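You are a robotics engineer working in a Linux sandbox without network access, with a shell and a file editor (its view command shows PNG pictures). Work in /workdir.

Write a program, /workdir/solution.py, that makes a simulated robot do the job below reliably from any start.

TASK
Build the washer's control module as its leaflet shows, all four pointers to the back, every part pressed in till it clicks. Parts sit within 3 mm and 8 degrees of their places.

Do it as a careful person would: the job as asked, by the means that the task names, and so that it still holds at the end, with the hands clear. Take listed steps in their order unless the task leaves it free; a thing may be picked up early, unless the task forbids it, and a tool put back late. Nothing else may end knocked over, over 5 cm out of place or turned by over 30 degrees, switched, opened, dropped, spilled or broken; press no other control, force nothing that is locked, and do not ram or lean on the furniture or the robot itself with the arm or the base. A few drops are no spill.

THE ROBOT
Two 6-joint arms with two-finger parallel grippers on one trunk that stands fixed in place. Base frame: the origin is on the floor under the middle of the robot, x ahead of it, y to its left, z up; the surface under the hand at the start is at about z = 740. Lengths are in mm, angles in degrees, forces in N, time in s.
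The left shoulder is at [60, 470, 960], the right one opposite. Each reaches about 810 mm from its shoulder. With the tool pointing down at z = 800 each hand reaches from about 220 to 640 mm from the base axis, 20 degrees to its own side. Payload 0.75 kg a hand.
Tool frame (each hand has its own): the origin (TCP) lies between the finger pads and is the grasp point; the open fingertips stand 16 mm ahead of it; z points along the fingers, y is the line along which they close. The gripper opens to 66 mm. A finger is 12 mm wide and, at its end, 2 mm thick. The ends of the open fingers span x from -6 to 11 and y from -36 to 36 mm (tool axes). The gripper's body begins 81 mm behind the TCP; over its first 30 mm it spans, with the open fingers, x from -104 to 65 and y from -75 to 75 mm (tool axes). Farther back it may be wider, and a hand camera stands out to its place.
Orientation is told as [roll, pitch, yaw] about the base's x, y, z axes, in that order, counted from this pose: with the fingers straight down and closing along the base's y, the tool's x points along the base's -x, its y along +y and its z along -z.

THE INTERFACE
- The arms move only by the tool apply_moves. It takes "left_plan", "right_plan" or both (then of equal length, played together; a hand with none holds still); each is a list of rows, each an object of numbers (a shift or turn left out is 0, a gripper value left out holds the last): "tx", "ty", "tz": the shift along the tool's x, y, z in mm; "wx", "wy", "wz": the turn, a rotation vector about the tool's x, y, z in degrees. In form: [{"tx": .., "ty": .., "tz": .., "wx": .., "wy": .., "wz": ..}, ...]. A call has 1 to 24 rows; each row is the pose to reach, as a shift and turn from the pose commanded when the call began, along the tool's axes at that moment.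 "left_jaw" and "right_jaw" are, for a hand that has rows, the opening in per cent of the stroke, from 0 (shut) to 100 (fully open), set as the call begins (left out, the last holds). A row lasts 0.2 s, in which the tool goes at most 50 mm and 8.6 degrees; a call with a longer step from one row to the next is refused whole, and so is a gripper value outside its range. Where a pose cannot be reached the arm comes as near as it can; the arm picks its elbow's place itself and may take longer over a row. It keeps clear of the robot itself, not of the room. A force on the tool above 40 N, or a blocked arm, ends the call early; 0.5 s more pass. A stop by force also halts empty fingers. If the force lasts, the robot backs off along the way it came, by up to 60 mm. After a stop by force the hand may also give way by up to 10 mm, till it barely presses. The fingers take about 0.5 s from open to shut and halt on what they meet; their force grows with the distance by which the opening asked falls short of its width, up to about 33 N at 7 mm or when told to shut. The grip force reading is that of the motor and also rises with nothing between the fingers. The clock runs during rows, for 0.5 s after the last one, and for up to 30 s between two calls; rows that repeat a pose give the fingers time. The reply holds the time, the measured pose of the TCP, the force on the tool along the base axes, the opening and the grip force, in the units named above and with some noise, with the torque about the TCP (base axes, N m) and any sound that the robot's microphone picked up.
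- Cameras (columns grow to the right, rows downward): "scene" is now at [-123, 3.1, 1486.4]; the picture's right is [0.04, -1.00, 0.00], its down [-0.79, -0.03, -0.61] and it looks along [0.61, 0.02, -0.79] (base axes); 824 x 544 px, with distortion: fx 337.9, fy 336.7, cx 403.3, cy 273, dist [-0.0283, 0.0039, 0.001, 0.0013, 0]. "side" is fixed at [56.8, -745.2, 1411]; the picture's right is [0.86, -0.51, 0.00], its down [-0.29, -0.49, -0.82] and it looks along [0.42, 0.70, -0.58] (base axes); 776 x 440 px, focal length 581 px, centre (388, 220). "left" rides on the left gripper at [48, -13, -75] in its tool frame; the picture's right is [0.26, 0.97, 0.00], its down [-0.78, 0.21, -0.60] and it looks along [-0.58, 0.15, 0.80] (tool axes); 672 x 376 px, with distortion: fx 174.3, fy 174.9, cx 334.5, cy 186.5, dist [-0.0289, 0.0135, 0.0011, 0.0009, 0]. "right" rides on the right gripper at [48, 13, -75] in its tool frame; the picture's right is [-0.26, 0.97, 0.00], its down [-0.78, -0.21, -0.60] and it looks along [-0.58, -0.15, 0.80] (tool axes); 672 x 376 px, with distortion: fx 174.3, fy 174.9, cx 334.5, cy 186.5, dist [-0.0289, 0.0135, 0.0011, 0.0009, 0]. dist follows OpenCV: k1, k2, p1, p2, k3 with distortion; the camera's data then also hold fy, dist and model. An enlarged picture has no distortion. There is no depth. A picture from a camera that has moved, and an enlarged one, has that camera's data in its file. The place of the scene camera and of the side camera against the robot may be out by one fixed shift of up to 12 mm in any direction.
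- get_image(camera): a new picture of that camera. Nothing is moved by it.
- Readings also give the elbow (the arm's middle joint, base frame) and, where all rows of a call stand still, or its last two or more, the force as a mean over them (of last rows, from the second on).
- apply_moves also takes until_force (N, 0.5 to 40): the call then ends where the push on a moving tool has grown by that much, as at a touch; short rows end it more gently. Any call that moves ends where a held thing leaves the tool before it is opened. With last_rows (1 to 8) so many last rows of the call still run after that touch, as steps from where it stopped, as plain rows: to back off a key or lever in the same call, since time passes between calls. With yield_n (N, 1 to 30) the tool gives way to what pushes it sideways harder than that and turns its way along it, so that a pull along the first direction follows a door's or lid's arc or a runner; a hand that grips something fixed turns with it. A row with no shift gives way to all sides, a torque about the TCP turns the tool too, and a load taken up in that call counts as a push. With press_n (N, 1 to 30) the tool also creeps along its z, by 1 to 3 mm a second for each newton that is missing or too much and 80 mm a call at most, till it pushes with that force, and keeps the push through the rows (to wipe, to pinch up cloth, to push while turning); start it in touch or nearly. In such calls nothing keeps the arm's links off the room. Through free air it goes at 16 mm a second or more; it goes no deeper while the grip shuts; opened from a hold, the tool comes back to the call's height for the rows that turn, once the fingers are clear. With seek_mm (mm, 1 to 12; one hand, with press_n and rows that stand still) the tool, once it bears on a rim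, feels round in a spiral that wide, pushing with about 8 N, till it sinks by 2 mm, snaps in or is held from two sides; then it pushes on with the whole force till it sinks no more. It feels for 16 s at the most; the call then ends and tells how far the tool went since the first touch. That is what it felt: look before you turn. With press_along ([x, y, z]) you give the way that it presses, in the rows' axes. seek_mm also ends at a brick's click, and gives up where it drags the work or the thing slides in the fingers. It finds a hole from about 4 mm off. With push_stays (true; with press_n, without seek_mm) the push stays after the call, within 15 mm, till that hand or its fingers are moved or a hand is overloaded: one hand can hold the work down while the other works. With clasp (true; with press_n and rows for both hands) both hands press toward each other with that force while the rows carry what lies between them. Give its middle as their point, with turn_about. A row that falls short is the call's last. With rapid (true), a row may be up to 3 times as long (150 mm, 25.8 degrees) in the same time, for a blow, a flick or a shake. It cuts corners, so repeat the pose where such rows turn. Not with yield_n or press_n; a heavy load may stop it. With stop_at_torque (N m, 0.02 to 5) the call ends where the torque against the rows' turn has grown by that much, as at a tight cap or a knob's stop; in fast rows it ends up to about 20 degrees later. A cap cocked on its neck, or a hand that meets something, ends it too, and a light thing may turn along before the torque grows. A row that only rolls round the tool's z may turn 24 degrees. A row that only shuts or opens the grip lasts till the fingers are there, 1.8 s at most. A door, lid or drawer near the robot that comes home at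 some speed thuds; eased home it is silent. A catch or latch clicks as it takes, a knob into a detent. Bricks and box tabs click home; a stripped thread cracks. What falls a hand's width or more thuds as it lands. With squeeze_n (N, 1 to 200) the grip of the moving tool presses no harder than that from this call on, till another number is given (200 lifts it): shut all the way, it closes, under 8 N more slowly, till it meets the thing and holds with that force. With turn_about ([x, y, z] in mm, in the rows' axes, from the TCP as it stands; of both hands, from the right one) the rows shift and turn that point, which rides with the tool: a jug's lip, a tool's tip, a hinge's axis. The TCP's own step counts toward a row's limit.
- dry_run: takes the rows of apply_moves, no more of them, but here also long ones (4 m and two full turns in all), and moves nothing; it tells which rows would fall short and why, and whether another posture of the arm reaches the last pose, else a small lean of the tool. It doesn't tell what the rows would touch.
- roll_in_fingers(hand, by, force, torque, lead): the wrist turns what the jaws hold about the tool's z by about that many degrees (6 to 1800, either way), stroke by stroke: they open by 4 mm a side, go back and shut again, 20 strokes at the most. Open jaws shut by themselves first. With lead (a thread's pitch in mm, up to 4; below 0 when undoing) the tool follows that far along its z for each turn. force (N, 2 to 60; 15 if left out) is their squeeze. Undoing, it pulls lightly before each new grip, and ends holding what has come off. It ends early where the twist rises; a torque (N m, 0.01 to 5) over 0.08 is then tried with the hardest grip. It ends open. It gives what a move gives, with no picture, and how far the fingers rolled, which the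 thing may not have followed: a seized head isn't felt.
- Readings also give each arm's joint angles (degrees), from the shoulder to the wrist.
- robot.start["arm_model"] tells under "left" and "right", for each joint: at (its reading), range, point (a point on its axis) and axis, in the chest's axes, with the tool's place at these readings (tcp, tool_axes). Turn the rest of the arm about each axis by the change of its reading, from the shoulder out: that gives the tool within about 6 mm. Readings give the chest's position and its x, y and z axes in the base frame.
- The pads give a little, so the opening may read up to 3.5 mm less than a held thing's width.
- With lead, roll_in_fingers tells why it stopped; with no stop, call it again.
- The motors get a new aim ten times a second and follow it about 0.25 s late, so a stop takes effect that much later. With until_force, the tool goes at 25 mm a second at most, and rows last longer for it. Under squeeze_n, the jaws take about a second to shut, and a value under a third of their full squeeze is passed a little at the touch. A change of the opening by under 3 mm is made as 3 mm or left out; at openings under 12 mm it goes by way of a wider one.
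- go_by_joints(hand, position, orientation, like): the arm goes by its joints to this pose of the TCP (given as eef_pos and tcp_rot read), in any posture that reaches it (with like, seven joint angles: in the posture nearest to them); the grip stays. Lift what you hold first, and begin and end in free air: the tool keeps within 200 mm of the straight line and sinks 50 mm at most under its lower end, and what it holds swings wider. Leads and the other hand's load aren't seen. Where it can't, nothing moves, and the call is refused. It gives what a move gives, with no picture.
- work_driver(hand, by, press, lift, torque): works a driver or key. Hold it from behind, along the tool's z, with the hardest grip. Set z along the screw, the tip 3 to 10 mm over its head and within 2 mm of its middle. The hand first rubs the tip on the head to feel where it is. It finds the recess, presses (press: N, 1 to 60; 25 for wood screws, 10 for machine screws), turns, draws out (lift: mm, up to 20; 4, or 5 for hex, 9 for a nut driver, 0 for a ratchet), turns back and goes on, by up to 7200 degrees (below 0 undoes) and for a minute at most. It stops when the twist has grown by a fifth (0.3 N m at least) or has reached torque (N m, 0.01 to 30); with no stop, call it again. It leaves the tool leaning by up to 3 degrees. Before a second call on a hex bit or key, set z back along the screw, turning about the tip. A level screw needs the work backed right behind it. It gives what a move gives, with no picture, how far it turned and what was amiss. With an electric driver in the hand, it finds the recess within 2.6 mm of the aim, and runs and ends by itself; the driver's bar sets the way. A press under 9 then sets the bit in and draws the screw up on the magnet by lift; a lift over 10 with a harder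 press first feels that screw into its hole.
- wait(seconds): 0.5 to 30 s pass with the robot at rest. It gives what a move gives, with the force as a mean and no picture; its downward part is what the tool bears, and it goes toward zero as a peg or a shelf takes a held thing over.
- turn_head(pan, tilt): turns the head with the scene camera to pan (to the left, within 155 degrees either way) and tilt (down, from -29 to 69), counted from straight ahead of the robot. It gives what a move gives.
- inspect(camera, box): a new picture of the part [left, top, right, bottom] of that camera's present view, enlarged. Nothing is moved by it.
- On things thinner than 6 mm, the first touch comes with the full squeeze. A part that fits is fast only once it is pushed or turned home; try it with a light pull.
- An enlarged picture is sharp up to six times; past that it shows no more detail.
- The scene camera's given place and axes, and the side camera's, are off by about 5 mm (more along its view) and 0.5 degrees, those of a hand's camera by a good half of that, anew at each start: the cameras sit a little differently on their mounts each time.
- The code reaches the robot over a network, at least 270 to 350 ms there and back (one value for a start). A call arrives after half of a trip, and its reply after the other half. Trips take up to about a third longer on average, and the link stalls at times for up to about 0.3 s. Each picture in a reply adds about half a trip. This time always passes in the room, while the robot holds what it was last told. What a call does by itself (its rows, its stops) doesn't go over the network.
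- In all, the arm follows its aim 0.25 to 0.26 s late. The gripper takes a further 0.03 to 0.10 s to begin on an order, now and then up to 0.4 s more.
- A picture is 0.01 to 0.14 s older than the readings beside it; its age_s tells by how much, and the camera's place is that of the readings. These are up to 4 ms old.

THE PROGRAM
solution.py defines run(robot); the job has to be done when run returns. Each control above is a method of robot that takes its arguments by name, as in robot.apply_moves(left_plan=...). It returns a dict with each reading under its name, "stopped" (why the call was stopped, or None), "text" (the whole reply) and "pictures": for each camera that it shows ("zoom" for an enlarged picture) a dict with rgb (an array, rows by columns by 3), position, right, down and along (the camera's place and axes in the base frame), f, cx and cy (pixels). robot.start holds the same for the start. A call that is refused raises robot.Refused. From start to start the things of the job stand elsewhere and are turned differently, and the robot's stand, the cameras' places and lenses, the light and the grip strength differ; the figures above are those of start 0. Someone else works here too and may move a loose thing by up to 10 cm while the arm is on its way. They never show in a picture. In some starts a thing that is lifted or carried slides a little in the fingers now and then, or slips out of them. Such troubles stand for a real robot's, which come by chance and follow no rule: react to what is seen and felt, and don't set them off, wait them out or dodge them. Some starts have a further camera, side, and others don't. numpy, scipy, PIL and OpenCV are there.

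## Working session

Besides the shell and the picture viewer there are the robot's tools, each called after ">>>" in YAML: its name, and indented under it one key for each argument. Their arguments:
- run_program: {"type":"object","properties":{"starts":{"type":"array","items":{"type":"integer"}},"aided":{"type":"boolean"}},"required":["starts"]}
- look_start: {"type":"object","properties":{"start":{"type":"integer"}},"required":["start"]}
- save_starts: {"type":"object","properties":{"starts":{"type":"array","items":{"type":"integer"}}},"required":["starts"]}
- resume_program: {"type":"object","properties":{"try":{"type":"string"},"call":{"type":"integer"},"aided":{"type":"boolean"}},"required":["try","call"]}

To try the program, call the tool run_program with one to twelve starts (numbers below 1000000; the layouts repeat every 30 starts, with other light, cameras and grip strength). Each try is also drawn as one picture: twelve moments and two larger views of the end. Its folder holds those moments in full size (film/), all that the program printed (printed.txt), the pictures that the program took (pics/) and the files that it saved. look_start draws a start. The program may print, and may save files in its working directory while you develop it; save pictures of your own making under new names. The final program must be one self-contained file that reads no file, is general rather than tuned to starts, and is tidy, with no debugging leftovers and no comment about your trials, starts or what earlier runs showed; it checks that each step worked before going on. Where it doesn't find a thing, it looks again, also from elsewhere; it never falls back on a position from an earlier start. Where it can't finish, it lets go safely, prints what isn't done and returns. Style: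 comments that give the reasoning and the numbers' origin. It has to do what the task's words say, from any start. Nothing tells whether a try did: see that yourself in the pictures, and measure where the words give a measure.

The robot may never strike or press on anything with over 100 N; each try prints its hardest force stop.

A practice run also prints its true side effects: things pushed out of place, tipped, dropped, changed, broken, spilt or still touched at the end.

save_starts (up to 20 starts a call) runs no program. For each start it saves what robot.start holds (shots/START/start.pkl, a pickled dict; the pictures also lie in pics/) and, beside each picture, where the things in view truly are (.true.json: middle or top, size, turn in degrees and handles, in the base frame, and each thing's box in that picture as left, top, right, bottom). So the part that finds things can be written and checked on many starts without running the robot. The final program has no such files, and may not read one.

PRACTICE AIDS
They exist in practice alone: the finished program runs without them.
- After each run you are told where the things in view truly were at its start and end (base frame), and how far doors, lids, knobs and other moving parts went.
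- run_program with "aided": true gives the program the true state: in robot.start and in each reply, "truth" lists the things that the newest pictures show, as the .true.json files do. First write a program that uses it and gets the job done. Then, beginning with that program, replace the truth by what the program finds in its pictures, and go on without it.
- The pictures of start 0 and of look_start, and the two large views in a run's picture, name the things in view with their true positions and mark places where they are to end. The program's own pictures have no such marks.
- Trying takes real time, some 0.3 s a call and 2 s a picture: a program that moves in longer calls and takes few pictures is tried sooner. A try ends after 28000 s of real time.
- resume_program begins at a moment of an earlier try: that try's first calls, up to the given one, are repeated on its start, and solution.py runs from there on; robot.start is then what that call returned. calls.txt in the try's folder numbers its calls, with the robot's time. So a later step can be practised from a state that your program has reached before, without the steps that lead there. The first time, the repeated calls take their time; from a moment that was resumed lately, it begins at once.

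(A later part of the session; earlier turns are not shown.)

```bash
cd /workdir && sed -n 125,137p runs/032_start46/calls.txt | cut -c1-260; cat src/f_bench.py | head -80
```

```text
125 340.6 s inspect
126 343.0 s apply_moves
127 345.0 s apply_moves
128 345.3 s inspect
129 348.5 s apply_moves
130 350.1 s apply_moves
131 351.7 s apply_moves
132 352.9 s apply_moves
133 356.2 s apply_moves
134 361.6 s apply_moves
135 362.7 s go_by_joints
136 363.7 s go_by_joints
137 363.9 s inspect
# ---------------------------------------------------------------------------------------------
# Finding the tray, and calibrating the arms on it.
# ---------------------------------------------------------------------------------------------

TABLE_HEIGHT = 740.0  # roughly, as the task gives it; the calibration measures the tray's own
SURVEYED = rectangle(-45, 0, 0, 470, 900)  # the tray and the table around it
STAGE = Shape().add(TRAY, np.eye(4))
for _name, _kind in CARRIERS.items():
    STAGE.add(_kind.shape, STAND_PLACES[_name])


def tool_pose(tip, azimuth=0.0, lean=0.0, roll=0.0):
    """The tool with its fingertips at a point, leaning from straight down toward an azimuth.

    At roll 0 the hand camera is on the low side of a leaning tool."""
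    R = about(2, azimuth) @ about(1, -lean) @ TOOL_DOWN @ about(2, roll)
    return pose(R, np.asarray(tip, float) - R @ TIP)


def park_pose(arm):
    """Beside the tray, out of the scene camera's sight of it and out of the other arm's way."""
    return tool_pose(arm.shoulder + (270, -70 * arm.side, 30), -15 * arm.side)


def plain_pixels(picture, points):
    """Where points lie in a camera's plain picture, with its distortion."""
    axes = np.array([picture["right"], picture["down"], picture["along"]])
    seen = (np.asarray(points, float) - picture["position"]) @ axes.T
    flat = seen[..., :2] / np.maximum(seen[..., 2:], 1.0)
    k1, k2 = picture["dist"][:2] if picture.get("dist") is not None else (0, 0)
    square = (flat ** 2).sum(-1, keepdims=True).clip(0, 4)
    return flat * (1 + k1 * square + k2 * square ** 2) * picture["f"] \
        + (picture["cx"], picture["cy"])


def mosaic(robot, picture, points):
    """One sharp view of the scene camera around some points, joined from enlarged pictures."""
    size = np.array(picture["rgb"].shape[1::-1])
    zoom = min(6.0, 2100 / picture["f"])  # about 0.45 mm to a pixel
    uv = plain_pixels(picture, points)
    low, high = uv.min(0).clip(0, size), uv.max(0).clip(0, size)
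    tile = np.ceil(size / zoom)
    counts = np.ceil((high - low - 5) / (tile - 5)).clip(1).astype(int)
    starts = [np.linspace(low[k], high[k] - tile[k], counts[k]) if counts[k] > 1
              else np.array([(low[k] + high[k] - tile[k]) / 2]) for k in (0, 1)]
    tiles = []
    for corner in itertools.product(*starts):
        corner = np.clip(np.round(corner), 0, size - tile)
        box = np.r_[corner, corner + tile].astype(int).tolist()
        tiles.append(robot.inspect(camera="scene", box=box)["pictures"]["zoom"])
    f = tiles[0]["f"]
    origins = np.array([-np.array([t["cx"], t["cy"]]) * f / t["f"] for t in tiles])
    centre = -origins.min(0).round()
    whole = tuple((origins.max(0) + centre + size).astype(int).tolist())
    rgb = np.zeros(whole[::-1] + (3,), np.uint8)
    for t, origin in zip(tiles, origins):
        M = np.c_[np.eye(2) * f / t["f"], origin + centre]
        cv2.warpAffine(np.ascontiguousarray(t["rgb"]), M, whole, rgb, cv2.INTER_LINEAR,
                       cv2.BORDER_TRANSPARENT)
    return View(dict(tiles[0], rgb=rgb, cx=centre[0], cy=centre[1]))


def find_mat(view):
    """The tray's rough pose: the large blue rectangle at the table's height, or None."""
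    scale, origin = 4.0, np.array([100.0, -900.0])
    grid = np.stack(np.meshgrid(np.arange(250), np.arange(450), indexing="ij"), -1)
    level = TABLE_HEIGHT + MAT_HEIGHT
    uv = view.project(np.dstack([grid * scale + origin, np.full(grid.shape[:2], level)]))
    red, green, blue = np.moveaxis(view.colours(uv), -1, 0)
    for blueness in (1.25, 1.15, 1.35, 1.05):  # the light's colour varies; the wood is under 0.8
        mask = (blue > blueness * red) & (green > red) & view.inside(uv)
        mask = cv2.morphologyEx(mask.astype(np.uint8), cv2.MORPH_OPEN, np.ones((3, 3), np.uint8))
        count, labels, stats, _ = cv2.connectedComponentsWithStats(mask)
        for label in 1 + np.flatnonzero(stats[1:, cv2.CC_STAT_AREA] > 3000):
            cells = np.argwhere(labels == label) * scale + origin
            middle, sides, angle = cv2.minAreaRect(cells.astype(np.float32))
            if np.abs(np.sort(sides) - (MAT_BACK - MAT_FRONT, 2 * MAT_SIDE)).max() < 50:
                yaw = (angle + (90 if sides[0] > sides[1] else 0) + 90) % 180 - 90
                return shift(*middle, level) @ spin(yaw) @ shift(-(MAT_BACK + MAT_FRONT) / 2)
    return None
```

```bash
cd /workdir && cat src/a_doc.py src/a_geo.py src/b_shape.py src/c_models.py
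```

```text
"""Builds the washer's control module with two light arms whose readings are some millimetres out.

1. The scene camera finds the tray, the housing, the boards and the loose parts. Each hand's camera
   is then shown the tray from several sides, which tells what that arm's readings are out by.
2. The housing is slid to where the arms can press straight down on all of it.
3. In the leaflet's order, each part is looked at from close by, gripped, looked at again in the
   fingers, and felt into its socket. Where no one grasp suits both how it lies and its socket, it
   is set down on the way and taken anew. If the grip cannot push it home, the fingertips do.
4. A part counts as done once it is heard to click. After any trouble the hands go clear, the tray
   is looked over again, and the work goes on from what is seen.
"""

import collections
import functools
import itertools

import cv2
import numpy as np
from scipy.optimize import least_squares
from scipy.spatial import ConvexHull
from scipy.spatial.distance import cdist
from scipy.spatial.transform import Rotation

# ---------------------------------------------------------------------------------------------
# Poses. All are 4 x 4 matrices, in mm; angles are in degrees unless a name says otherwise.
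# ---------------------------------------------------------------------------------------------

EX, EY, EZ = np.eye(3)
TOOL_DOWN = np.diag([-1.0, 1.0, -1.0])  # the tool's axes at roll, pitch and yaw 0


def unit(v):
    v = np.asarray(v, float)
    return v / np.maximum(np.linalg.norm(v, axis=-1, keepdims=True), 1e-12)


def rot(vector):
    """The rotation matrix of a rotation vector."""
    return cv2.Rodrigues(np.radians(np.asarray(vector, float)))[0]


def turn_of(matrix):
    """The rotation vector of a rotation matrix or pose."""
    return np.degrees(Rotation.from_matrix(matrix[:3, :3]).as_rotvec())


def pose(rotation=None, place=(0, 0, 0)):
    T = np.eye(4)
    if rotation is not None:
        T[:3, :3] = rotation
    T[:3, 3] = place
    return T


def shift(x, y=0.0, z=0.0):
    return pose(None, x if np.ndim(x) else (x, y, z))


def spin(angle):
    return pose(rot(EZ * angle))


def inverse(T):
    return pose(T[:3, :3].T, -T[:3, :3].T @ T[:3, 3])


def apply(T, points):
    return np.asarray(points, float) @ T[:3, :3].T + T[:3, 3]


def nudge(six):
    """The pose of a small motion: three shifts, then a rotation vector."""
    return pose(rot(six[3:]), six[:3])


def motion_of(T):
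    return np.r_[T[:3, 3], turn_of(T)]


def angle_between(a, b):
    return np.degrees(np.arccos(np.clip(unit(a) @ unit(b), -1, 1)))


def heading(v):
    return np.degrees(np.arctan2(v[1], v[0]))


def wrap(angle):
    return (angle + 180.0) % 360.0 - 180.0


def distance(A, B):
    """How far apart two poses are: mm and degrees."""
    return np.linalg.norm(A[:3, 3] - B[:3, 3]), np.linalg.norm(turn_of(inverse(A) @ B))


# ---------------------------------------------------------------------------------------------
# Shapes: sets of convex solids, with the edges that show in a picture.
# ---------------------------------------------------------------------------------------------

class Shape:
    """Solids hide edges and keep the hand out; edges are what is fitted to pictures."""

    def __init__(self):
        self.solids = []  # (corners, planes, colour)
        self.rows = []    # per edge: both ends, both faces' normals, rounding, smooth, weight
        self._edges = None

    def line(self, a, b, first, second=None, radius=0.0, smooth=False, weight=1.0):
        second = first if second is None else second
        self.rows.append(np.r_[a, b, first, second, radius, smooth, weight])

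    def outline(self, points, first=EZ, weight=1.0):
        """A closed line that is drawn on, or cut into, a face."""
        for a, b in zip(points, np.roll(points, -1, 0)):
            self.line(a, b, first, weight=weight)

    def wire(self, points, aside, radius):
        """A round wire through some points of a plane, with aside as its normal. It only shows."""
            for one, other in itertools.product((-1, 1), repeat=2):
                self.line(a, b, one * aside, other * unit(np.cross(b - a, aside)), radius, True)

    def solid(self, corners, colour):
        planes = np.unique(np.round(ConvexHull(corners).equations, 4), axis=0)
        self.solids.append((np.asarray(corners, float), planes, colour))

    def box(self, x, y, low, high, length, width, colour, radius=0.0, weight=1.0):
        """A box around (x, y). A rounded one is an inner box with the radius laid around it."""
        middle = np.array([x, y, (low + high) / 2])
        half = np.array([length, width, high - low]) / 2
        signs = np.array(list(itertools.product((-1, 1), repeat=3)))
        self.solid(middle + signs * half, colour)
        axes = np.eye(3)
        for k in range(3 if weight else 0):
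            along, one, other = axes[k], axes[k - 1], axes[k - 2]
            for a, b in itertools.product((-1, 1), repeat=2):
                centre = middle + (a * one + b * other) * (half - radius)
                reach = along * (half - radius)
                self.line(centre - reach, centre + reach, a * one, b * other, radius, False, weight)

    def cone(self, x, y, low, high, foot, top, colour, sides=20, rims=(1.0, 1.0), weight=1.0):
        """An upright cylinder or cone; rims are the weights of its lower and upper circle."""
        angles = np.arange(sides) * 2 * np.pi / sides
        ring = np.c_[np.cos(angles), np.sin(angles), np.zeros(sides)]
        below, above = ring * foot + (x, y, low), ring * top + (x, y, high)
        self.solid(np.r_[below, above], colour)
        faces = unit(unit(ring + np.roll(ring, -1, 0)) * (high - low) + EZ * (foot - top))
        for k in range(sides):
            self.line(below[k - 1], below[k], faces[k - 1], -EZ, weight=weight * rims[0])
            self.line(above[k - 1], above[k], faces[k - 1], EZ, weight=weight * rims[1])
            self.line(below[k], above[k], faces[k - 1], faces[k], smooth=True, weight=weight)

    def add(self, other, T, weight=1.0):
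        R = T[:3, :3]
        for corners, planes, colour in other.solids:
            normals = planes[:, :3] @ R.T
            self.solids.append((apply(T, corners),
                                np.c_[normals, planes[:, 3] - normals @ T[:3, 3]], colour))
        if weight and other.rows:
            e = other.edges
            self.rows += list(np.c_[apply(T, e[:, 0:3]), apply(T, e[:, 3:6]), e[:, 6:9] @ R.T,
                                    e[:, 9:12] @ R.T, e[:, 12:14], e[:, 14] * weight])
        return self

    @property
    def edges(self):
        if self._edges is None or len(self._edges) != len(self.rows):
            self._edges = np.array(self.rows).reshape(-1, 15)
        return self._edges

    @property
    def corners(self):
        return np.vstack([solid[0] for solid in self.solids])

    def holds(self, points, margin):
        """Which points lie within a margin of a solid."""
        return np.any([(points @ planes[:, :3].T + planes[:, 3]).max(-1) < margin
                       for _, planes, _ in self.solids], axis=0)

    def hides(self, points, eye, margin=-0.12):
        """Which points a solid hides from the eye; a margin grows or shrinks the solids."""
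        hidden = np.zeros(len(points), bool)
        rays = eye - points
        for _, planes, _ in self.solids:
            outside = points @ planes[:, :3].T + planes[:, 3] - margin
            rate = rays @ planes[:, :3].T
            cross = -outside / np.where(np.abs(rate) < 1e-9, 1e-9, rate)
            enter = np.where(rate < 0, cross, 0).max(1).clip(0)
            leave = np.where(rate >= 0, cross, 1).min(1).clip(None, 1)
            hidden |= enter < leave
        return hidden


def rectangle(x, y, z, length, width):
    return np.array([(x + a * length / 2, y + b * width / 2, z)
                     for a, b in ((-1, -1), (1, -1), (1, 1), (-1, 1))])


def circle(x, y, z, radius, sides=12):
    angles = np.arange(sides) * 2 * np.pi / sides
    return np.c_[x + radius * np.cos(angles), y + radius * np.sin(angles), np.full(sides, z)]


# ---------------------------------------------------------------------------------------------
# The things of the job. Their sizes were measured in close pictures; where they are is found anew
# in each run. Every thing has X to the back, Y to the left and Z up when it is built in.
# ---------------------------------------------------------------------------------------------

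class Kind:
    """A kind of thing. Handles are the boxes on it, as (middle, size), that the fingers may take.

    A loose part's origin is the middle of the face that comes to rest on its seat."""

    def __init__(self, name, shape, handles, entry, pins=0.0, pitch=0.0, ups=(EZ,), round=False):
        self.name, self.shape, self.pins, self.pitch, self.round = name, shape, pins, pitch, round
        self.entry = entry  # how far above its seat it begins to engage
        self.turns = [np.eye(4), spin(180)] if pins else [np.eye(4)]  # these look and fit alike
        self.handles = [(np.array(middle, float), np.array(size, float)) for middle, size in handles]
        self.height = self.handles[0][0][2] + self.handles[0][1][2] / 2
        self.middle = np.array([0, 0, self.height / 2])
        self.radius = np.linalg.norm(shape.corners - self.middle, axis=1).max()
        self.colours = list(dict.fromkeys(solid[2] for solid in shape.solids))
        self.colour = self.colours[0]
        edges = shape.edges[shape.edges[:, 13] == 0]
        self.probes = np.unique(np.round(np.vstack(  # points all over it, about 3 mm apart
            [np.linspace(e[0:3], e[3:6], int(np.linalg.norm(e[3:6] - e[0:3]) / 3) + 2)
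             + e[12] * (e[6:9] + e[9:12]) * 0.8 for e in edges]), 1), axis=0)
        self.area = ConvexHull(shape.corners[shape.corners[:, 2] >= 0]).area / 4  # mean silhouette
        # The turns about its middle that leave its body looking the same and only move its pins.
        middle, size = self.handles[0]
        self.lookalikes = [shift(middle) @ pose(R) @ shift(-middle) for R in (
            rot(EX * 90), rot(EX * 180), rot(EX * 270), rot(EY * 90), rot(EY * 270))
            if pins and np.abs(np.abs(R @ size) - size).max() < 2.5]
        # How it can rest on a flat top, by the axis that then points up; the usual way first.
        # A plug may also stay tilted, on the tip of one blade and the edge beside that.
        aslant = [unit((0, pins, (self.handles[0][1][1] - pitch - 0.5) / 2))] if pins else []
        self.rests, self.tilts = ([pose(Rotation.align_vectors([EZ], [up])[0].as_matrix())
                                   for up in axes] for axes in (ups, aslant))

    def resting(self, rest, yaw, x, y, level):
        """Its pose with its middle over (x, y) when it rests on a level."""
        T = spin(yaw) @ self.rests[rest] @ shift(-self.middle)
        return shift(x, y, level - apply(T, self.shape.corners)[:, 2].min()) @ T


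def knob_kind(name, width, height=18.5):
    shape, r = Shape(), width / 2
    shape.cone(0, 0, 0, height - 1.2, r, r - 0.2, "white", 32, (0.3, 0.5))
    shape.cone(0, 0, height - 1.2, height, r - 0.2, r - 1.3, "white", 32, (0, 1))
    shape.box(0.475 * r, 0, height, height + 0.3, 0.83 * r, 2.2, "red")  # the pointer
    shape.cone(0, 0, -0.1, 0, 3.5, 3.5, "black", 8, weight=0)            # the hole for the shaft
    return Kind(name, shape, [((0, 0, height / 2), (width, width, height))], 14.3,
                ups=(EZ, -EZ, EX), round=True)


def plug_kind(name, colour, size, pins=7.0, pitch=7.0, radius=0.8):
    """A box on two blades."""
    shape, (length, width, height) = Shape(), size
    foot, ups, blade = 0.0, [EX, EY, -EZ], (4.5 if pitch < 8 else 5.5)
    if name == "clip":  # its plate makes it lean when it lies
        foot, ups = 3.0, [unit((0, 1, -0.085)), unit((1, 0, -0.48)), -EZ]
        shape.box(0, 0, 0, foot, 26, 14, colour, radius)
    shape.box(0, 0, max(foot - 1, 0), height, length, width, colour, radius)
    if name == "display":  # it can stand on its blades, and its digits tell which face is the top
        ups.insert(0, EZ)
        shape.box(0, 0, height, height + 0.1, 9, 14, "red", weight=0)
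    if name == "jumper":  # the loop on its top could pass for pins
        shape.wire(np.array([(0, y, height + z) for y, z in (
            (-3.5, 0), (-3.5, 3), (-2.5, 5.5), (0, 6.5), (2.5, 5.5), (3.5, 3), (3.5, 0))]), EX, 1.0)
    for y in (-pitch / 2, pitch / 2):
        neck, tip = rectangle(0, y, 2 - pins, blade, 1.2), rectangle(0, y, -pins, blade / 2, 0.5)
        shape.box(0, y, 2 - pins, 0, blade, 1.2, "brass", weight=0.5)
        shape.solid(np.r_[neck, tip], "brass")
        shape.outline(tip, -EZ, 0.5)
        for a, b in zip(neck, tip):
            shape.line(a, b, EX * np.sign(a[0]), EY * np.sign(a[1] - y), weight=0.5)
    handles = [((0, 0, (foot + height) / 2), (length, width, height - foot))]
    if name == "clip":  # the pads may reach over the edges of its plate
        handles.append(((0, 0, foot / 2), (26, 14, 12)))
    return Kind(name, shape, handles, pins, pins, pitch, ups)


KINDS = {kind.name: kind for kind in (
    plug_kind("clip", "cream", (12, 12, 17), radius=0.6),
    plug_kind("black relay", "black", (16, 20, 20), 8, 10),
    plug_kind("blue relay", "blue", (16, 20, 20), 8, 10),
    plug_kind("jumper", "red", (12, 15, 14), 8),
    plug_kind("fuse", "orange", (10, 15, 16), 8),
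    plug_kind("display", "black", (20, 28, 13), 8, 12),
    plug_kind("green key", "green", (13, 18, 11), radius=1.8),
    plug_kind("yellow key", "yellow", (13, 18, 11), radius=1.8),
    plug_kind("blue key", "blue", (13, 18, 11), radius=1.8),
    knob_kind("dial", 38),
    knob_kind("knob", 21))}

BOARD_THICKNESS = 1.7
RIB_TOP = 14.0  # the housing's origin is on the mat, a board's in the middle of its upper face
BOARD_PLACES = {"main board": shift(37, 0, RIB_TOP + BOARD_THICKNESS),
                "knob board": shift(-37, 0, RIB_TOP + BOARD_THICKNESS)}

# The leaflet's steps 3 to 7: the part, what carries its socket, and its seat on that.
STEPS = (
    (("clip", "housing", (0, 62, 16.1)), ("clip", "housing", (0, -62, 16.1))),
    (("blue relay", "main board", (6, 30, 10.5)), ("blue relay", "main board", (6, -30, 10.5)),
     ("black relay", "main board", (6, 58, 10.5)), ("black relay", "main board", (6, -58, 10.5))),
    (("jumper", "main board", (-14, 78, 10.5)), ("fuse", "main board", (14, -78, 10.5))),
    (("green key", "knob board", (-14, -16, 9.5)), ("yellow key", "knob board", (-14, -44, 9.5)),
     ("blue key", "knob board", (-14, -72, 9.5)), ("display", "knob board", (2, 16, 10.5))),
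    (("knob", "knob board", (13, -44, 6)), ("knob", "knob board", (13, -16, 6)),
     ("knob", "knob board", (13, -72, 6)), ("dial", "knob board", (2, 56, 6))))
SOCKET_WIDTHS = {"relay": 20, "display": 21, "key": 14.1, "jumper": 15, "fuse": 15, "clip": 15}


def add_sockets(shape, carrier, floor):
    for name, on, (x, y, top) in itertools.chain(*STEPS):
        kind = KINDS[name]
        if on == carrier and kind.round:
            shape.box(x, y, 0, 6, 13, 13, "grey", 0.3)
            shape.cone(x, y, 6, 19.1, 3, 3, "grey", 12, (0.5, 0.5))
            shape.cone(x, y, 19.1, 20.3, 3, 1.9, "grey", 12, (0, 1))
        elif on == carrier:
            width = SOCKET_WIDTHS[name.split()[-1]]
            shape.box(x, y, floor, top, width, width, "white" if name == "clip" else kind.colour)
            for side in (-0.5, 0.5):
                shape.outline(rectangle(x, y + side * kind.pitch, top, width * 0.12 + 4.7, 1.7),
                              weight=0.4)


def housing_shape():
    shape, length, width, floor, rim, wall = Shape(), 144.2, 196.2, 6.2, 11.1, 3.1
    shape.box(0, 0, 0, floor, length - 1, width - 1, "white", weight=0)
    for side in (-1, 1):
        shape.box(side * (length - wall) / 2, 0, 0, rim, wall, width, "white", weight=0)
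        shape.box(0, side * (width - wall) / 2, 0, rim, length, wall, "white", weight=0)
        shape.box(side * 37, 92, floor, rim + 0.05, 32, 5.9, "cream" if side > 0 else "green")
        for y in (-62, 0, 62):
            shape.box(side * 37, y, floor, RIB_TOP, 48, 6, "white")
    for z, inset, face, weight in ((rim, 0, EZ, 1), (3.4, 0, -EZ, 0.3),
                                   (rim, 2 * wall, EZ, 1), (floor, 2 * wall, -EZ, 0.5)):
        ring = rectangle(0, 0, z, length - inset, width - inset)
        for k, outward in enumerate((-EY, EX, EY, -EX)):
            shape.line(ring[k], ring[(k + 1) % 4], -outward if inset else outward, face,
                       weight=weight)
    for x, y in ((54, 80), (20, -80), (-54, 80), (-38, -84)):  # the posts for the boards' holes
        shape.cone(x, y, floor, RIB_TOP, 4.5, 4.5, "white", 16, (0.3, 1))
        shape.cone(x, y, RIB_TOP, 19.8, 2.25, 2.25, "white", 10, (0, 0))
        shape.cone(x, y, 19.8, 22.6, 2.25, 0.3, "white", 10, (0, 0))
    add_sockets(shape, "housing", floor)
    return shape


def board_shape(name):
    shape, main = Shape(), name == "main board"
    shape.box(0, 0, -BOARD_THICKNESS, 0, 54, 176, "cream" if main else "green")
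    for x, y in ((17, 80), (-17, -80)) if main else ((-17, 80), (-1, -84)):
        shape.outline(circle(x, y, 0, 2.6))
    add_sockets(shape, name, 0)
    if main:  # the transformer with its coil, and two capacitors
        shape.box(0, 0, 0, 22, 26, 22, "black", 0.4)
        shape.box(0, 0, 2.7, 19, 30.4, 12.3, "yellow", 1.5)
        for y in (-40, 40):
            shape.cone(-20.8, y, 0, 9.8, 4, 4, "blue", 12)
    return shape


# The tray's origin is on its mat, in the middle between the rails, where the housing lies.
MAT_BACK, MAT_FRONT, MAT_SIDE, MAT_HEIGHT = 99.0, -217.0, 356.0, 11.0
# The nests in which plugs can stand: the middle of the top, and the pitch of the blades that fit.
NESTS = [((x, y, 9.7 if pitch > 7 else 8.8), pitch) for x, row in (
    (-58.8, {315: 10, 260: 12, 205: 10, 150: 10}),
    (-114.0, {315: 7, 260: 10, 205: 7, 150: 7, -150: 7, -205: 7, -260: 7, -315: 7}))
    for y, pitch in row.items()]
STAND_PLACES = {"main board": shift(36, 230, 10 + BOARD_THICKNESS),
                "knob board": shift(36, -230, 10 + BOARD_THICKNESS), "housing": shift(0.9)}


def tray_shape():
    shape, x, length = Shape(), (MAT_BACK + MAT_FRONT) / 2, MAT_BACK - MAT_FRONT
    shape.box(x, 0, -MAT_HEIGHT, 0, length + 4, 2 * MAT_SIDE + 4, "mat", weight=0)
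    shape.outline(rectangle(x, 0, 0, length + 0.3, 2 * MAT_SIDE - 0.6))
    shape.box(-206, 286, 0, 0.1, 14.5, 120.5, "cream", weight=0)  # the label
    # Seen from the front, this strip along the back edge can hide what lies on the table behind it.
    shape.box(MAT_BACK - 2, 0, -1, 0.05, 8, 2 * MAT_SIDE, "grey", weight=0)
    for side in (-1, 1):
        shape.box(x, side * 364.1, -5, 19.8, length + 3, 12.8, "wood", 1.0)
        for y in (175, 285):
            shape.box(36, side * y, 0, 10, 60, 7.8, "wood")
    for (x, y, top), pitch in NESTS:
        length, width = 14.7 if pitch > 7 else 13.7, pitch + 11.1
        shape.box(x, y, 0, top, length, width, "wood", weight=0.6)
        shape.outline(rectangle(x, y, top, length - 8.2, width - 8.2), weight=0.6)
    return shape


TRAY = tray_shape()
# The boards are taken by the transformer or a socket, the housing by a clip's socket or a rib.
CARRIERS = {kind.name: kind for kind in (
    Kind("housing", housing_shape(), [((0, y, 11.2), (15, 15, 9.8)) for y in (-62, 62)]
         + [((-50, y, 10.1), (22, 6, 7.8)) for y in (-62, 0, 62)], 0.0),
    Kind("main board", board_shape("main board"), [((0, 0, 11), (26, 22, 22))], 8.6),
    Kind("knob board", board_shape("knob board"), [((2, 16, 5.25), (21, 21, 10.5))]
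         + [((-14, y, 4.75), (14.1, 14.1, 9.5)) for y in (-16, -44)], 8.6))}

TIP = np.array([3.0, 0.0, 15.5])  # the middle between the fingers' ends, in the tool's axes
TIP_WIDTH = 10.0


def finger_section(back, opening):
    """The corners of the finger on the +y side, so far back from its end."""
    x = (TIP[0] - TIP_WIDTH / 2 - 0.458 * back, TIP[0] + TIP_WIDTH / 2 + 0.25 * back)
    y = (opening / 2 + 0.08 * back, opening / 2 + 1.3 + 0.49 * back)
    return np.array([(x[i], y[j], TIP[2] - back) for i, j in ((0, 0), (1, 0), (1, 1), (0, 1))])


def fingers_shape(opening):
    shape = Shape()
    near, far, root = (finger_section(back, opening) for back in (0, 60, 0))
    root = far * (1, 1, 0) + (0, 0, -80)
    for side in (-1, 1):
        for a, b in ((near, far), (far, root)):
            shape.solid(np.r_[a, b] * (1, side, 1), "black")
    return shape


# The boxes of the gripper's body: the fingers' rail, the hand camera, the block opposite to it.
HAND_BOXES = (((-38, -77, -102), (30, 77, -78)), ((44, -26, -91), (62, 26, -73)),
              ((-120, -24, -142), (-70, 24, -98)))


def hand_outline():
    """Points on the shut hand, densest at the fingertips, and which way each moves as it opens."""
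    finger, body = [], []
    for back in (0, 2, 4.5, 7, 10, 13, 17, 22, 28, 35, 43, 52, 60):
        section = finger_section(back, 0)
        for a, b in zip(section, np.roll(section, -1, 0)):
            count = int(np.linalg.norm(b - a) / (3.4 + 0.16 * back)) + 1
            finger += list(a + np.arange(count)[:, None] / count * (b - a))
    for low, high in HAND_BOXES:
        xs, ys = (np.linspace(low[k], high[k], int((high[k] - low[k]) / 14) + 2) for k in (0, 1))
        body += [(x, y, high[2]) for x in xs[[0, -1]] for y in ys]
        body += [(x, y, high[2]) for x in xs[1:-1] for y in ys[[0, -1]]]
        body += [(x, y, low[2]) for x in xs[[0, -1]] for y in ys[[0, -1]]]
    sides = np.repeat([1.0, -1.0, 0.0], [len(finger), len(finger), len(body)])
    return np.vstack([finger, np.multiply(finger, (1, -1, 1)), body]), sides


HAND_POINTS, HAND_SIDES = hand_outline()


def hand_points(opening):
    return HAND_POINTS + np.outer(HAND_SIDES, EY) * opening / 2
```

```bash
cd /workdir && cat src/d_view.py; sed -n 80,200p src/f_bench.py
```

```text
# ---------------------------------------------------------------------------------------------
# Pictures, and fitting shapes to them by their edges.
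# ---------------------------------------------------------------------------------------------

class View:
    """A picture without distortion. T is the camera's pose: x right, y down, z along."""

    def __init__(self, picture):
        self.rgb = np.ascontiguousarray(picture["rgb"])
        self.f, self.centre = float(picture["f"]), np.array([picture["cx"], picture["cy"]], float)
        axes = np.c_[picture["right"], picture["down"], picture["along"]]
        self.T = pose(Rotation.from_matrix(axes).as_matrix(), picture["position"])
        self.height, self.width = self.rgb.shape[:2]
        if picture.get("dist") is not None:
            K = np.array([[self.f, 0, self.centre[0]],
                          [0, picture.get("fy", self.f), self.centre[1]], [0, 0, 1]])
            plain = K.copy()
            plain[1, 1] = self.f
            self.rgb = cv2.undistort(self.rgb, K, np.asarray(picture["dist"], float), None, plain)
        self.image = cv2.GaussianBlur(self.rgb.astype(np.float32), (0, 0), 0.8)
        self.covers = []               # what stands before this camera itself
        self.white = np.full(3, 200.0)  # how white looks to it

    def lens(self):
        return np.array([[self.f, 0, self.centre[0]], [0, self.f, self.centre[1]], [0, 0, 1]])

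    def facing(self, point, size, grain):
        """What this camera would show if turned to a point: size mm, at grain mm to a pixel."""
        eye, count = self.T[:3, 3], int(size / grain)
        along = unit(point - eye)
        right = unit(np.cross(self.T[:3, 1], along))
        axes = np.c_[right, np.cross(along, right), along]
        f = np.linalg.norm(point - eye) / grain
        fine = int(np.clip(self.f / f, 1, 4))  # drawn finer first, so that no detail aliases
        middle = (count * fine - 1) / 2
        back = self.lens() @ self.T[:3, :3].T @ axes @ np.linalg.inv(
            [[f * fine, 0, middle], [0, f * fine, middle], [0, 0, 1]])
        rgb = cv2.warpPerspective(self.rgb, back, (count * fine,) * 2,
                                  flags=cv2.INTER_LINEAR | cv2.WARP_INVERSE_MAP)
        return self.derived(cv2.resize(rgb, (count, count), interpolation=cv2.INTER_AREA), f,
                            np.full(2, (count - 1) / 2), axes)

    def scaled(self, scale):
        rgb = cv2.resize(self.rgb, None, fx=scale, fy=scale, interpolation=cv2.INTER_AREA)
        return self.derived(rgb, self.f * scale, (self.centre + 0.5) * scale - 0.5, self.T[:3, :3])

    def derived(self, rgb, f, centre, axes):
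        view = View(dict(rgb=rgb, f=f, cx=centre[0], cy=centre[1], position=self.T[:3, 3],
                         right=axes[:, 0], down=axes[:, 1], along=axes[:, 2]))
        view.covers, view.white = self.covers, self.white
        return view

    def outline(self, corners):
        """The outline of a convex solid, cut off 10 mm before the camera, in 1/16 pixels."""
        seen = (corners - self.T[:3, 3]) @ self.T[:3, :3]
        near = seen[:, 2] < 10
        if near.all():
            return np.full((1, 1, 2), -99, np.int32)
        if near.any():
            a, way = seen[near][:, None], seen[~near] - seen[near][:, None]
            seen = np.r_[seen[~near], (a + way * (10 - a[..., 2:]) / way[..., 2:]).reshape(-1, 3)]
        return cv2.convexHull((self.pixels(seen) * 16).round().astype(np.int32))

    def paint(self, image, corners, value):
        cv2.fillConvexPoly(image, self.outline(corners), value, shift=4)

    def cast(self, shape, T, depth, labels, label):
        """Draws a shape into a picture of depths, and label(colour) where it is the nearest."""
        into = inverse(T) @ self.T
        for corners, planes, colour in shape.solids:
            u, v, width, height = cv2.boundingRect(self.outline(apply(T, corners)) // 16)
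            us = np.arange(max(u, 0), min(u + width + 1, self.width))
            vs = np.arange(max(v, 0), min(v + height + 1, self.height))
            if not (len(us) and len(vs)):
                continue
            across, down = (us - self.centre[0]) / self.f, (vs[:, None] - self.centre[1]) / self.f
            enter, leave = np.float32(0), np.float32(1e5)
            for (nx, ny, nz), outside in zip(planes[:, :3] @ into[:3, :3],
                                             planes[:, :3] @ into[:3, 3] + planes[:, 3]):
                rate = np.float32(nx * across + nz + 1e-7) + np.float32(ny * down)
                cross = np.float32(-outside) / np.where(rate == 0, np.float32(1e-9), rate)
                enter = np.maximum(enter, np.where(rate < 0, cross, 0))
                leave = np.minimum(leave, np.where(rate < 0, 1e5, cross))
            window = np.s_[vs[0]:vs[-1] + 1, us[0]:us[-1] + 1]
            front = (enter < leave) & (enter < depth[window])
            depth[window][front], labels[window][front] = enter[front], label(colour)

    def pixels(self, points):
        """Where points, given in the camera's axes, lie in the picture."""
        return points[..., :2] / np.maximum(points[..., 2:], 1.0) * self.f + self.centre

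    def project(self, points):
        return self.pixels(apply(inverse(self.T), points))

    def inside(self, uv, border=0):
        return ((uv[..., 0] >= border) & (uv[..., 0] < self.width - 1 - border)
                & (uv[..., 1] >= border) & (uv[..., 1] < self.height - 1 - border))

    def rays(self, uv):
        flat = (np.asarray(uv, float) - self.centre) / self.f
        return unit(np.concatenate([flat, np.ones_like(flat[..., :1])], -1)) @ self.T[:3, :3].T

    def on_level(self, uv, z):
        rays = self.rays(uv)
        return self.T[:3, 3] + rays * ((z - self.T[2, 3]) / rays[..., 2:])

    def colours(self, uv):
        uv = uv.astype(np.float32).reshape(len(uv), -1, 2)
        return cv2.remap(self.image, uv[..., 0], uv[..., 1], cv2.INTER_LINEAR,
                         borderMode=cv2.BORDER_REPLICATE)


def edge_points(edges, index, along, eye):
    """Points on edges, moved out over the rounding: to the outline, or to the crease's middle."""
    e = edges[index]
    points = e[:, 0:3] + along[:, None] * (e[:, 3:6] - e[:, 0:3])
    way = unit(e[:, 3:6] - e[:, 0:3])
    sight = eye - points
    middle = unit(e[:, 6:9] + e[:, 9:12])
    across = unit(np.cross(way, sight))
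    across *= np.where((across * middle).sum(1) < 0, -1, 1)[:, None]
    outline = ((e[:, 6:9] * sight).sum(1) > 0) != ((e[:, 9:12] * sight).sum(1) > 0)
    return points + e[:, 12:13] * np.where(outline[:, None], across, middle), way, outline


class Samples:
    """Points along those edges of a shape at pose T that a view shows.

    Covers are (shape, pose, margin) of other things that may stand in the way."""

    def __init__(self, view, shape, T, covers=(), spacing=5.0, limit=900):
        edges = shape.edges
        to_camera = inverse(view.T) @ T
        self.eye = eye = inverse(to_camera)[:3, 3]
        sight = unit(eye - (edges[:, 0:3] + edges[:, 3:6]) / 2)
        first, second = (edges[:, 6:9] * sight).sum(1), (edges[:, 9:12] * sight).sum(1)
        shown = np.where(edges[:, 13] > 0, (first > 0) != (second > 0), (first > 0) | (second > 0))
        ends = apply(to_camera, edges[:, :6].reshape(-1, 2, 3))
        shown &= (edges[:, 14] > 0) & (ends[..., 2].max(1) > 20)
        ends[..., 2] = ends[..., 2].clip(20)
        length = np.linalg.norm(np.diff(view.pixels(ends), axis=1)[:, 0], axis=1)
        count = np.where(shown, np.round(length / spacing + 0.2), 0).clip(0, 300).astype(int)
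        index = np.repeat(np.arange(len(edges)), count)
        along = (np.arange(len(index)) - np.repeat(np.cumsum(count) - count, count) + 0.5)
        along = along / count[index]
        points, way, outline = edge_points(edges, index, along, eye)
        seen = apply(to_camera, points)
        keep = np.flatnonzero(view.inside(view.pixels(seen), 4) & (seen[:, 2] > 20))
        keep = keep[::1 + len(keep) // (2 * limit)]
        keep = keep[~shape.hides(points[keep] + 0.3 * unit(eye - points[keep])
                                 + edges[index[keep], 12:13] * unit(eye - points[keep]) * 2, eye)]
        for other, where, margin in covers:
            into = inverse(where) @ T
            keep = keep[~other.hides(apply(into, points[keep]), apply(into, eye), margin)]
        self.index, self.along, self.outline = index[keep], along[keep], outline[keep]
        self.points, self.way = points[keep], way[keep]
        # Where a rounded crease shows depends on the light.
        self.weight = edges[self.index, 14] / np.where(self.outline, 1, 1 + edges[self.index, 12] ** 4)

    def place(self, view, T, points=None):
        """The samples' pixels and the unit normals of their edges there."""
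        to_camera = inverse(view.T) @ T
        points = self.points if points is None else points
        uv = view.pixels(apply(to_camera, points))
        tangent = unit(view.pixels(apply(to_camera, points + 0.1 * self.way)) - uv)
        return uv, np.c_[-tangent[:, 1], tangent[:, 0]]

    def slopes(self, view, T, normals):
        """How the samples move along their normals per mm and per degree of the shape's motion."""
        to_camera = inverse(view.T) @ T
        p = apply(to_camera, self.points)
        push = np.c_[normals, -(normals * p[:, :2]).sum(1) / p[:, 2]] * (view.f / p[:, 2:])
        push = push @ to_camera[:3, :3]
        return np.c_[push, np.cross(self.points, push) * np.pi / 180]


class Profiles:
    """The colour steps that cross each sample's normal within a reach in pixels."""

    def __init__(self, view, uv, normals, reach):
        steps = np.arange(-reach - 2, reach + 3, dtype=float)
        line = uv[:, None] + steps[:, None] * normals[:, None]
        aside = np.c_[normals[:, 1], -normals[:, 0]][:, None]
        colour = sum(view.colours(line + k * aside) for k in (-2, 0, 2)) / 3
        step = np.linalg.norm(colour[:, 2:] - colour[:, :-2], axis=2) / 2
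        before, here, after = step[:, :-2], step[:, 1:-1], step[:, 2:]
        peak = (here > before) & (here >= after) & view.inside(line[:, 2:-2], 1)
        bend = np.minimum(before - 2 * here + after, -1e-6)
        self.offset = steps[2:-2] + np.clip((before - after) / (2 * bend), -0.5, 0.5)
        # A step counts against the light where it lies, so that dark things have edges too.
        contrast = here / (1.5 + 0.02 * colour[:, 2:-2].mean(2))
        self.strength = np.where(peak, contrast ** 2 / (1 + contrast ** 2), 0) \
            * (1 + 0.15 * np.log1p(contrast))

    def nearest(self, moved, width):
        """For each sample, the offset and the worth of the best step near where it now lies."""
        worth = self.strength * np.exp(-0.5 * ((self.offset - moved[:, None]) / width) ** 2)
        best = worth.argmax(1)
        rows = np.arange(len(best))
        return self.offset[rows, best], worth[rows, best]


def support(view, kind, T, covers=()):
    """The length, in mm, of a thing's edges that a view bears out, less that which it doesn't: in
    all, and of what stands out below and above its body.

    Unlike a share, this prefers the pose that explains more of the picture."""
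    samples = Samples(view, kind.shape, T, [*covers, *view.covers], 3.0)
    if len(samples.points) < 5:
        return 0.0, 0.0
    uv, normals = samples.place(view, T)
    worth = Profiles(view, uv, normals, 5).nearest(np.zeros(len(uv)), 1.5)[1].clip(0, 1)
    # Edges that lie on each other in the picture count once.
    crowd = np.exp(-cdist(uv, uv, "sqeuclidean") / 18) * (normals @ normals.T) ** 2
    depth = apply(inverse(view.T) @ T, samples.points)[:, 2]
    borne = np.sqrt(samples.weight) * (2 * worth - 1) * 7.5 / crowd.sum(1).clip(2.5) * depth / view.f
    return borne.sum(), borne[np.abs(samples.points[:, 2] - kind.middle[2]) > kind.middle[2] + 0.5].sum()


def draw(view, shape, T, covers=(), image=None, colour=(0, 255, 255)):  # DEV
    image = view.rgb[..., ::-1].copy() if image is None else image  # DEV
    s = Samples(view, shape, T, covers, 4.0, 4000)  # DEV
    for u, v in s.place(view, T)[0]:  # DEV
        cv2.circle(image, (int(round(u * 8)), int(round(v * 8))), 5, colour, -1, cv2.LINE_AA, 3)  # DEV
    return image  # DEV


def direction_maps(view, blur):
    """Eight maps of how strongly the picture has an edge of each direction at each place."""
    dx = cv2.Sobel(view.image, cv2.CV_32F, 1, 0) / 8
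    dy = cv2.Sobel(view.image, cv2.CV_32F, 0, 1) / 8
    xx, yy, xy = (dx * dx).sum(2), (dy * dy).sum(2), (dx * dy).sum(2)
    contrast = (xx + yy) / (2.0 + 0.03 * view.image.mean(2)) ** 2
    strength = contrast / (1 + contrast)
    angle = 0.5 * np.arctan2(2 * xy, xx - yy)
    spread = np.ones((2 * int(blur) + 1,) * 2, np.uint8)
    maps = [strength * np.cos(angle - k * np.pi / 8) ** 8 for k in range(8)]
    maps = np.array([cv2.GaussianBlur(cv2.dilate(m.astype(np.float32), spread), (0, 0), blur)
                     for m in maps])
    return maps - 0.7 * maps.mean(0)  # clutter has edges of all directions, and earns little


def slide(view, shape, guesses, reach, covers=(), stride=3):
    """Slides the edges of each guessed pose over the picture. Returns (score, pose), best first."""
    maps = direction_maps(view, stride * 0.7)
    reach = int(reach // stride * stride)
    maps = np.pad(maps, ((0, 0), (reach, reach), (reach, reach)))
    found = []
    for T in guesses:
        samples = Samples(view, shape, T, [*covers, *view.covers], 7.0, 250)
        if len(samples.points) < 12:
            continue
        uv, normals = samples.place(view, T)
        kinds = np.round(np.arctan2(normals[:, 1], normals[:, 0]) / (np.pi / 8)).astype(int) % 8
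        total = sum(w * maps[k, v:v + 2 * reach + 1:stride, u:u + 2 * reach + 1:stride]
                    for (u, v), k, w in zip(np.round(uv).astype(int), kinds, samples.weight))
        row, column = np.unravel_index(total.argmax(), total.shape)
        before, after = view.rays([uv.mean(0), uv.mean(0) + np.array([column, row]) * stride - reach])
        swing = rot(np.degrees(np.cross(before, after)))  # a slide is a turn about the camera
        eye = view.T[:3, 3]
        found.append((total.max() / samples.weight.sum(), pose(swing, eye - swing @ eye) @ T))
    return sorted(found, key=lambda item: -item[0])


def fit(views, shape, T, spread, covers=(), widths=(8, 5, 3, 2, 1.5), prior=None):
    """Moves a shape until its edges lie on the pictures' edges.

    spread is the doubt in the prior pose (T, if none is given): six standard deviations along and
    about the shape's own axes, or their covariance. Returns the pose, the share of the edges that
    the pictures bear out, and the covariance that is left."""
    prior = T if prior is None else prior
    spread = np.asarray(spread, float)
    trust = np.diag(spread ** -2.0) if spread.ndim == 1 else np.linalg.inv(spread)
    share, normal = 0.0, trust
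    for width in widths:
        parts = []
        for view in views:
            samples = Samples(view, shape, T, [*covers, *view.covers])
            if len(samples.points) >= 5:
                uv, normals = samples.place(view, T)
                parts.append((samples.slopes(view, T, normals), samples.weight,
                              Profiles(view, uv, normals, int(3 * width) + 1)))
        if not parts:
            return T, 0.0, np.linalg.inv(trust)
        slopes = np.vstack([part[0] for part in parts])
        weight = np.concatenate([part[1] for part in parts])
        off, step = motion_of(inverse(prior) @ T), np.zeros(6)
        for _ in range(5):
            matches = [profiles.nearest(rows @ step, width) for rows, _, profiles in parts]
            offset, worth = (np.concatenate(column) for column in zip(*matches))
            miss = offset - slopes @ step
            # Neighbouring samples err together: about five count as one measurement.
            w = weight * worth / (1 + (miss / (0.6 * width)) ** 2) / (5 * (0.5 * width) ** 2)
            normal = trust + slopes.T @ (slopes * w[:, None])
            step = np.linalg.solve(normal, slopes.T @ (w * offset) - trust @ off)
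        T = T @ nudge(step)
        share = (weight * worth.clip(0, 1)).sum() / weight.sum()
    return T, share, np.linalg.inv(normal)


    return None


def refit(views, shape, T, spread, covers=(), enough=0.88, hop=3.5):
    """Fits a shape, then hops aside: a fit may have settled on the next edge of several alike."""
    best = fit(views, shape, T, spread, covers, (10, 8, 6, 4, 3, 2, 1.5))
    for _ in range(3):
        if best[1] > enough:
            break
        hops = [fit(views, shape, best[0] @ shift(way * hop), spread, covers, (6, 4, 3, 2, 1.5), T)
                for way in (EX, -EX, EY, -EY, EZ, -EZ)]
        better = max(hops, key=lambda result: result[1])
        if better[1] < best[1] + 0.01:
            break
        best = better
    return best


def search(view, shape, T, reach, spread, covers=(), turns=(-4, -2, 0, 2, 4), depths=(0,)):
    """Fits a shape whose pose may be out by reach pixels, and by some turns and depths."""
    sight = unit(T[:3, 3] - view.T[:3, 3])
    guesses = [shift(sight * depth) @ T @ spin(turn) for turn in turns for depth in depths]
    fits = [fit([view], shape, guess, spread, covers, (10, 8, 6, 4, 3, 2))
            for guess in [T] + [found for _, found in slide(view, shape, guesses, reach, covers, 4)[:3]]]
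    return refit([view], shape, max(fits, key=lambda result: result[1])[0], spread, covers)


# Views for the calibration: a point of the tray (its y counts toward the arm's own side), and the
# tool's azimuth (counted inward), lean and roll. They span the postures that the job uses.
CALIBRATION_VIEWS = (((-20, 170), 20, 20, 0), ((-40, 170), 30, 0, 90), ((-70, 230), -60, 35, 0),
                     ((-70, 240), 110, 40, 0), ((-50, 90), 45, 40, 0), ((-10, 100), 0, 42, 180),
                     ((-30, 50), 80, 30, 180), ((-50, 220), 40, 5, -90))


def calibration_pose(arm, tray, height, target, azimuth, lean, roll):
    """A reachable pose whose camera looks past the fingers at the target, or as near as may be."""
    point = apply(tray, (target[0], -arm.side * target[1], 0))
    R = tool_pose((0, 0, 0), arm.side * azimuth, lean, arm.side * roll)[:3, :3]
    for pull in np.arange(0, 300, 15.0):
        aim = point + pull * unit((arm.shoulder + (330, 150 * arm.side, 0) - point) * (1, 1, 0))
        for gap in np.arange(150, 400, 10.0):
            T = pose(R, aim - R @ (arm.camera[:3, 3] + gap * unit((-0.2, 0, 1))))
            if apply(T, hand_points(66))[:, 2].min() > height:
                break
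        if arm.strain(T) < 3:
            return T, aim
    return None


def sighting(view, tray, found, doubt):
    """What a fit of the tray tells: the read joint angles, the camera's pose, and its weights."""
    seen = inverse(view.T) @ found
    carry = np.kron(np.eye(2), seen[:3, :3])  # from the tray's axes to the camera's
    carry[:3, 3:] = np.cross(seen[:3, 3], seen[:3, :3].T).T * np.pi / 180
    doubt = 4 * carry @ doubt @ carry.T + np.diag([0.3, 0.3, 0.3, 0.08, 0.08, 0.08]) ** 2
    return view.read, tray @ inverse(seen), np.linalg.inv(np.linalg.cholesky(doubt))


def solve_calibration(arm, sightings):
    """Finds the joints' offsets, the camera's mount and the stand that explain the sightings.

    Returns by how much each is missed, in mm and degrees."""
    # The task tells of 2 to 6 degrees at the hand, of some 3 mm and 0.3 degrees at its camera, and
    # of up to 12 mm for the scene camera, by which the tray was placed.
    doubt = np.array([3, 3, 3, 3, 3, 3, 3, 3, 3, 0.4, 0.4, 0.4, 12, 12, 12, 0.3, 0.3])

    def misses(x):
        arm.offsets, arm.mount = x[:6], nudge(x[6:12])
        arm.base = shift(arm.shoulder) @ nudge(np.r_[x[12:], 0]) @ shift(-arm.shoulder)
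        return np.array([motion_of(inverse(arm.eye(read)) @ eye) for read, eye, _ in sightings])

    def weighed(x):
        return np.r_[np.concatenate([s[2] @ miss for s, miss in zip(sightings, misses(x))]),
                     x / doubt]

    x = least_squares(weighed, np.zeros(17), x_scale=doubt, loss="soft_l1").x
    return misses(least_squares(weighed, x, x_scale=doubt, loss="cauchy", f_scale=2.0).x)


def calibrate(arm, tray, stage):
    """Shows the tray to the hand's camera from several sides, and fits the arm's errors to that."""
    views, sightings = [], []
    for target in CALIBRATION_VIEWS:
        rough = len(sightings) < 3  # until then the hand may be 30 mm from where it is read
        height = tray[2, 3] + (90 if rough else 60)
        found = calibration_pose(arm, tray, height, *target)
        if found is None:
            continue
        arm.travel(found[0], height + 10)
        view = arm.look(found[1], 200)
        views.append(view)
        T, share, doubt = search(view, stage, tray, 120 if rough else 40, (10, 10, 10, 3, 3, 3),
                                 (), (-3, 0, 3), (-12, 0, 12) if rough else (0,))
        if share > 0.6:
            sightings.append(sighting(view, tray, T, doubt))
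            solve_calibration(arm, sightings)
    # A fit may have gone astray while little was known; now each starts from what all agree on.
    for _ in range(2):
        sightings = []
        for view in views:
            arm.locate(view)
            T, share, doubt = fit([view], stage, tray, (4, 4, 4, 1, 1, 1))
            if share > 0.7:
                sightings.append(sighting(view, tray, T, doubt))
        if len(sightings) < 5:
            return False
        misses = solve_calibration(arm, sightings)
    arm.white = white_of(views, tray)
    print(arm.name, len(sightings), np.linalg.norm(misses[:, :3], axis=1).round(1))  # DEV
    return np.median(np.linalg.norm(misses[:, :3], axis=1)) < 1.5
```

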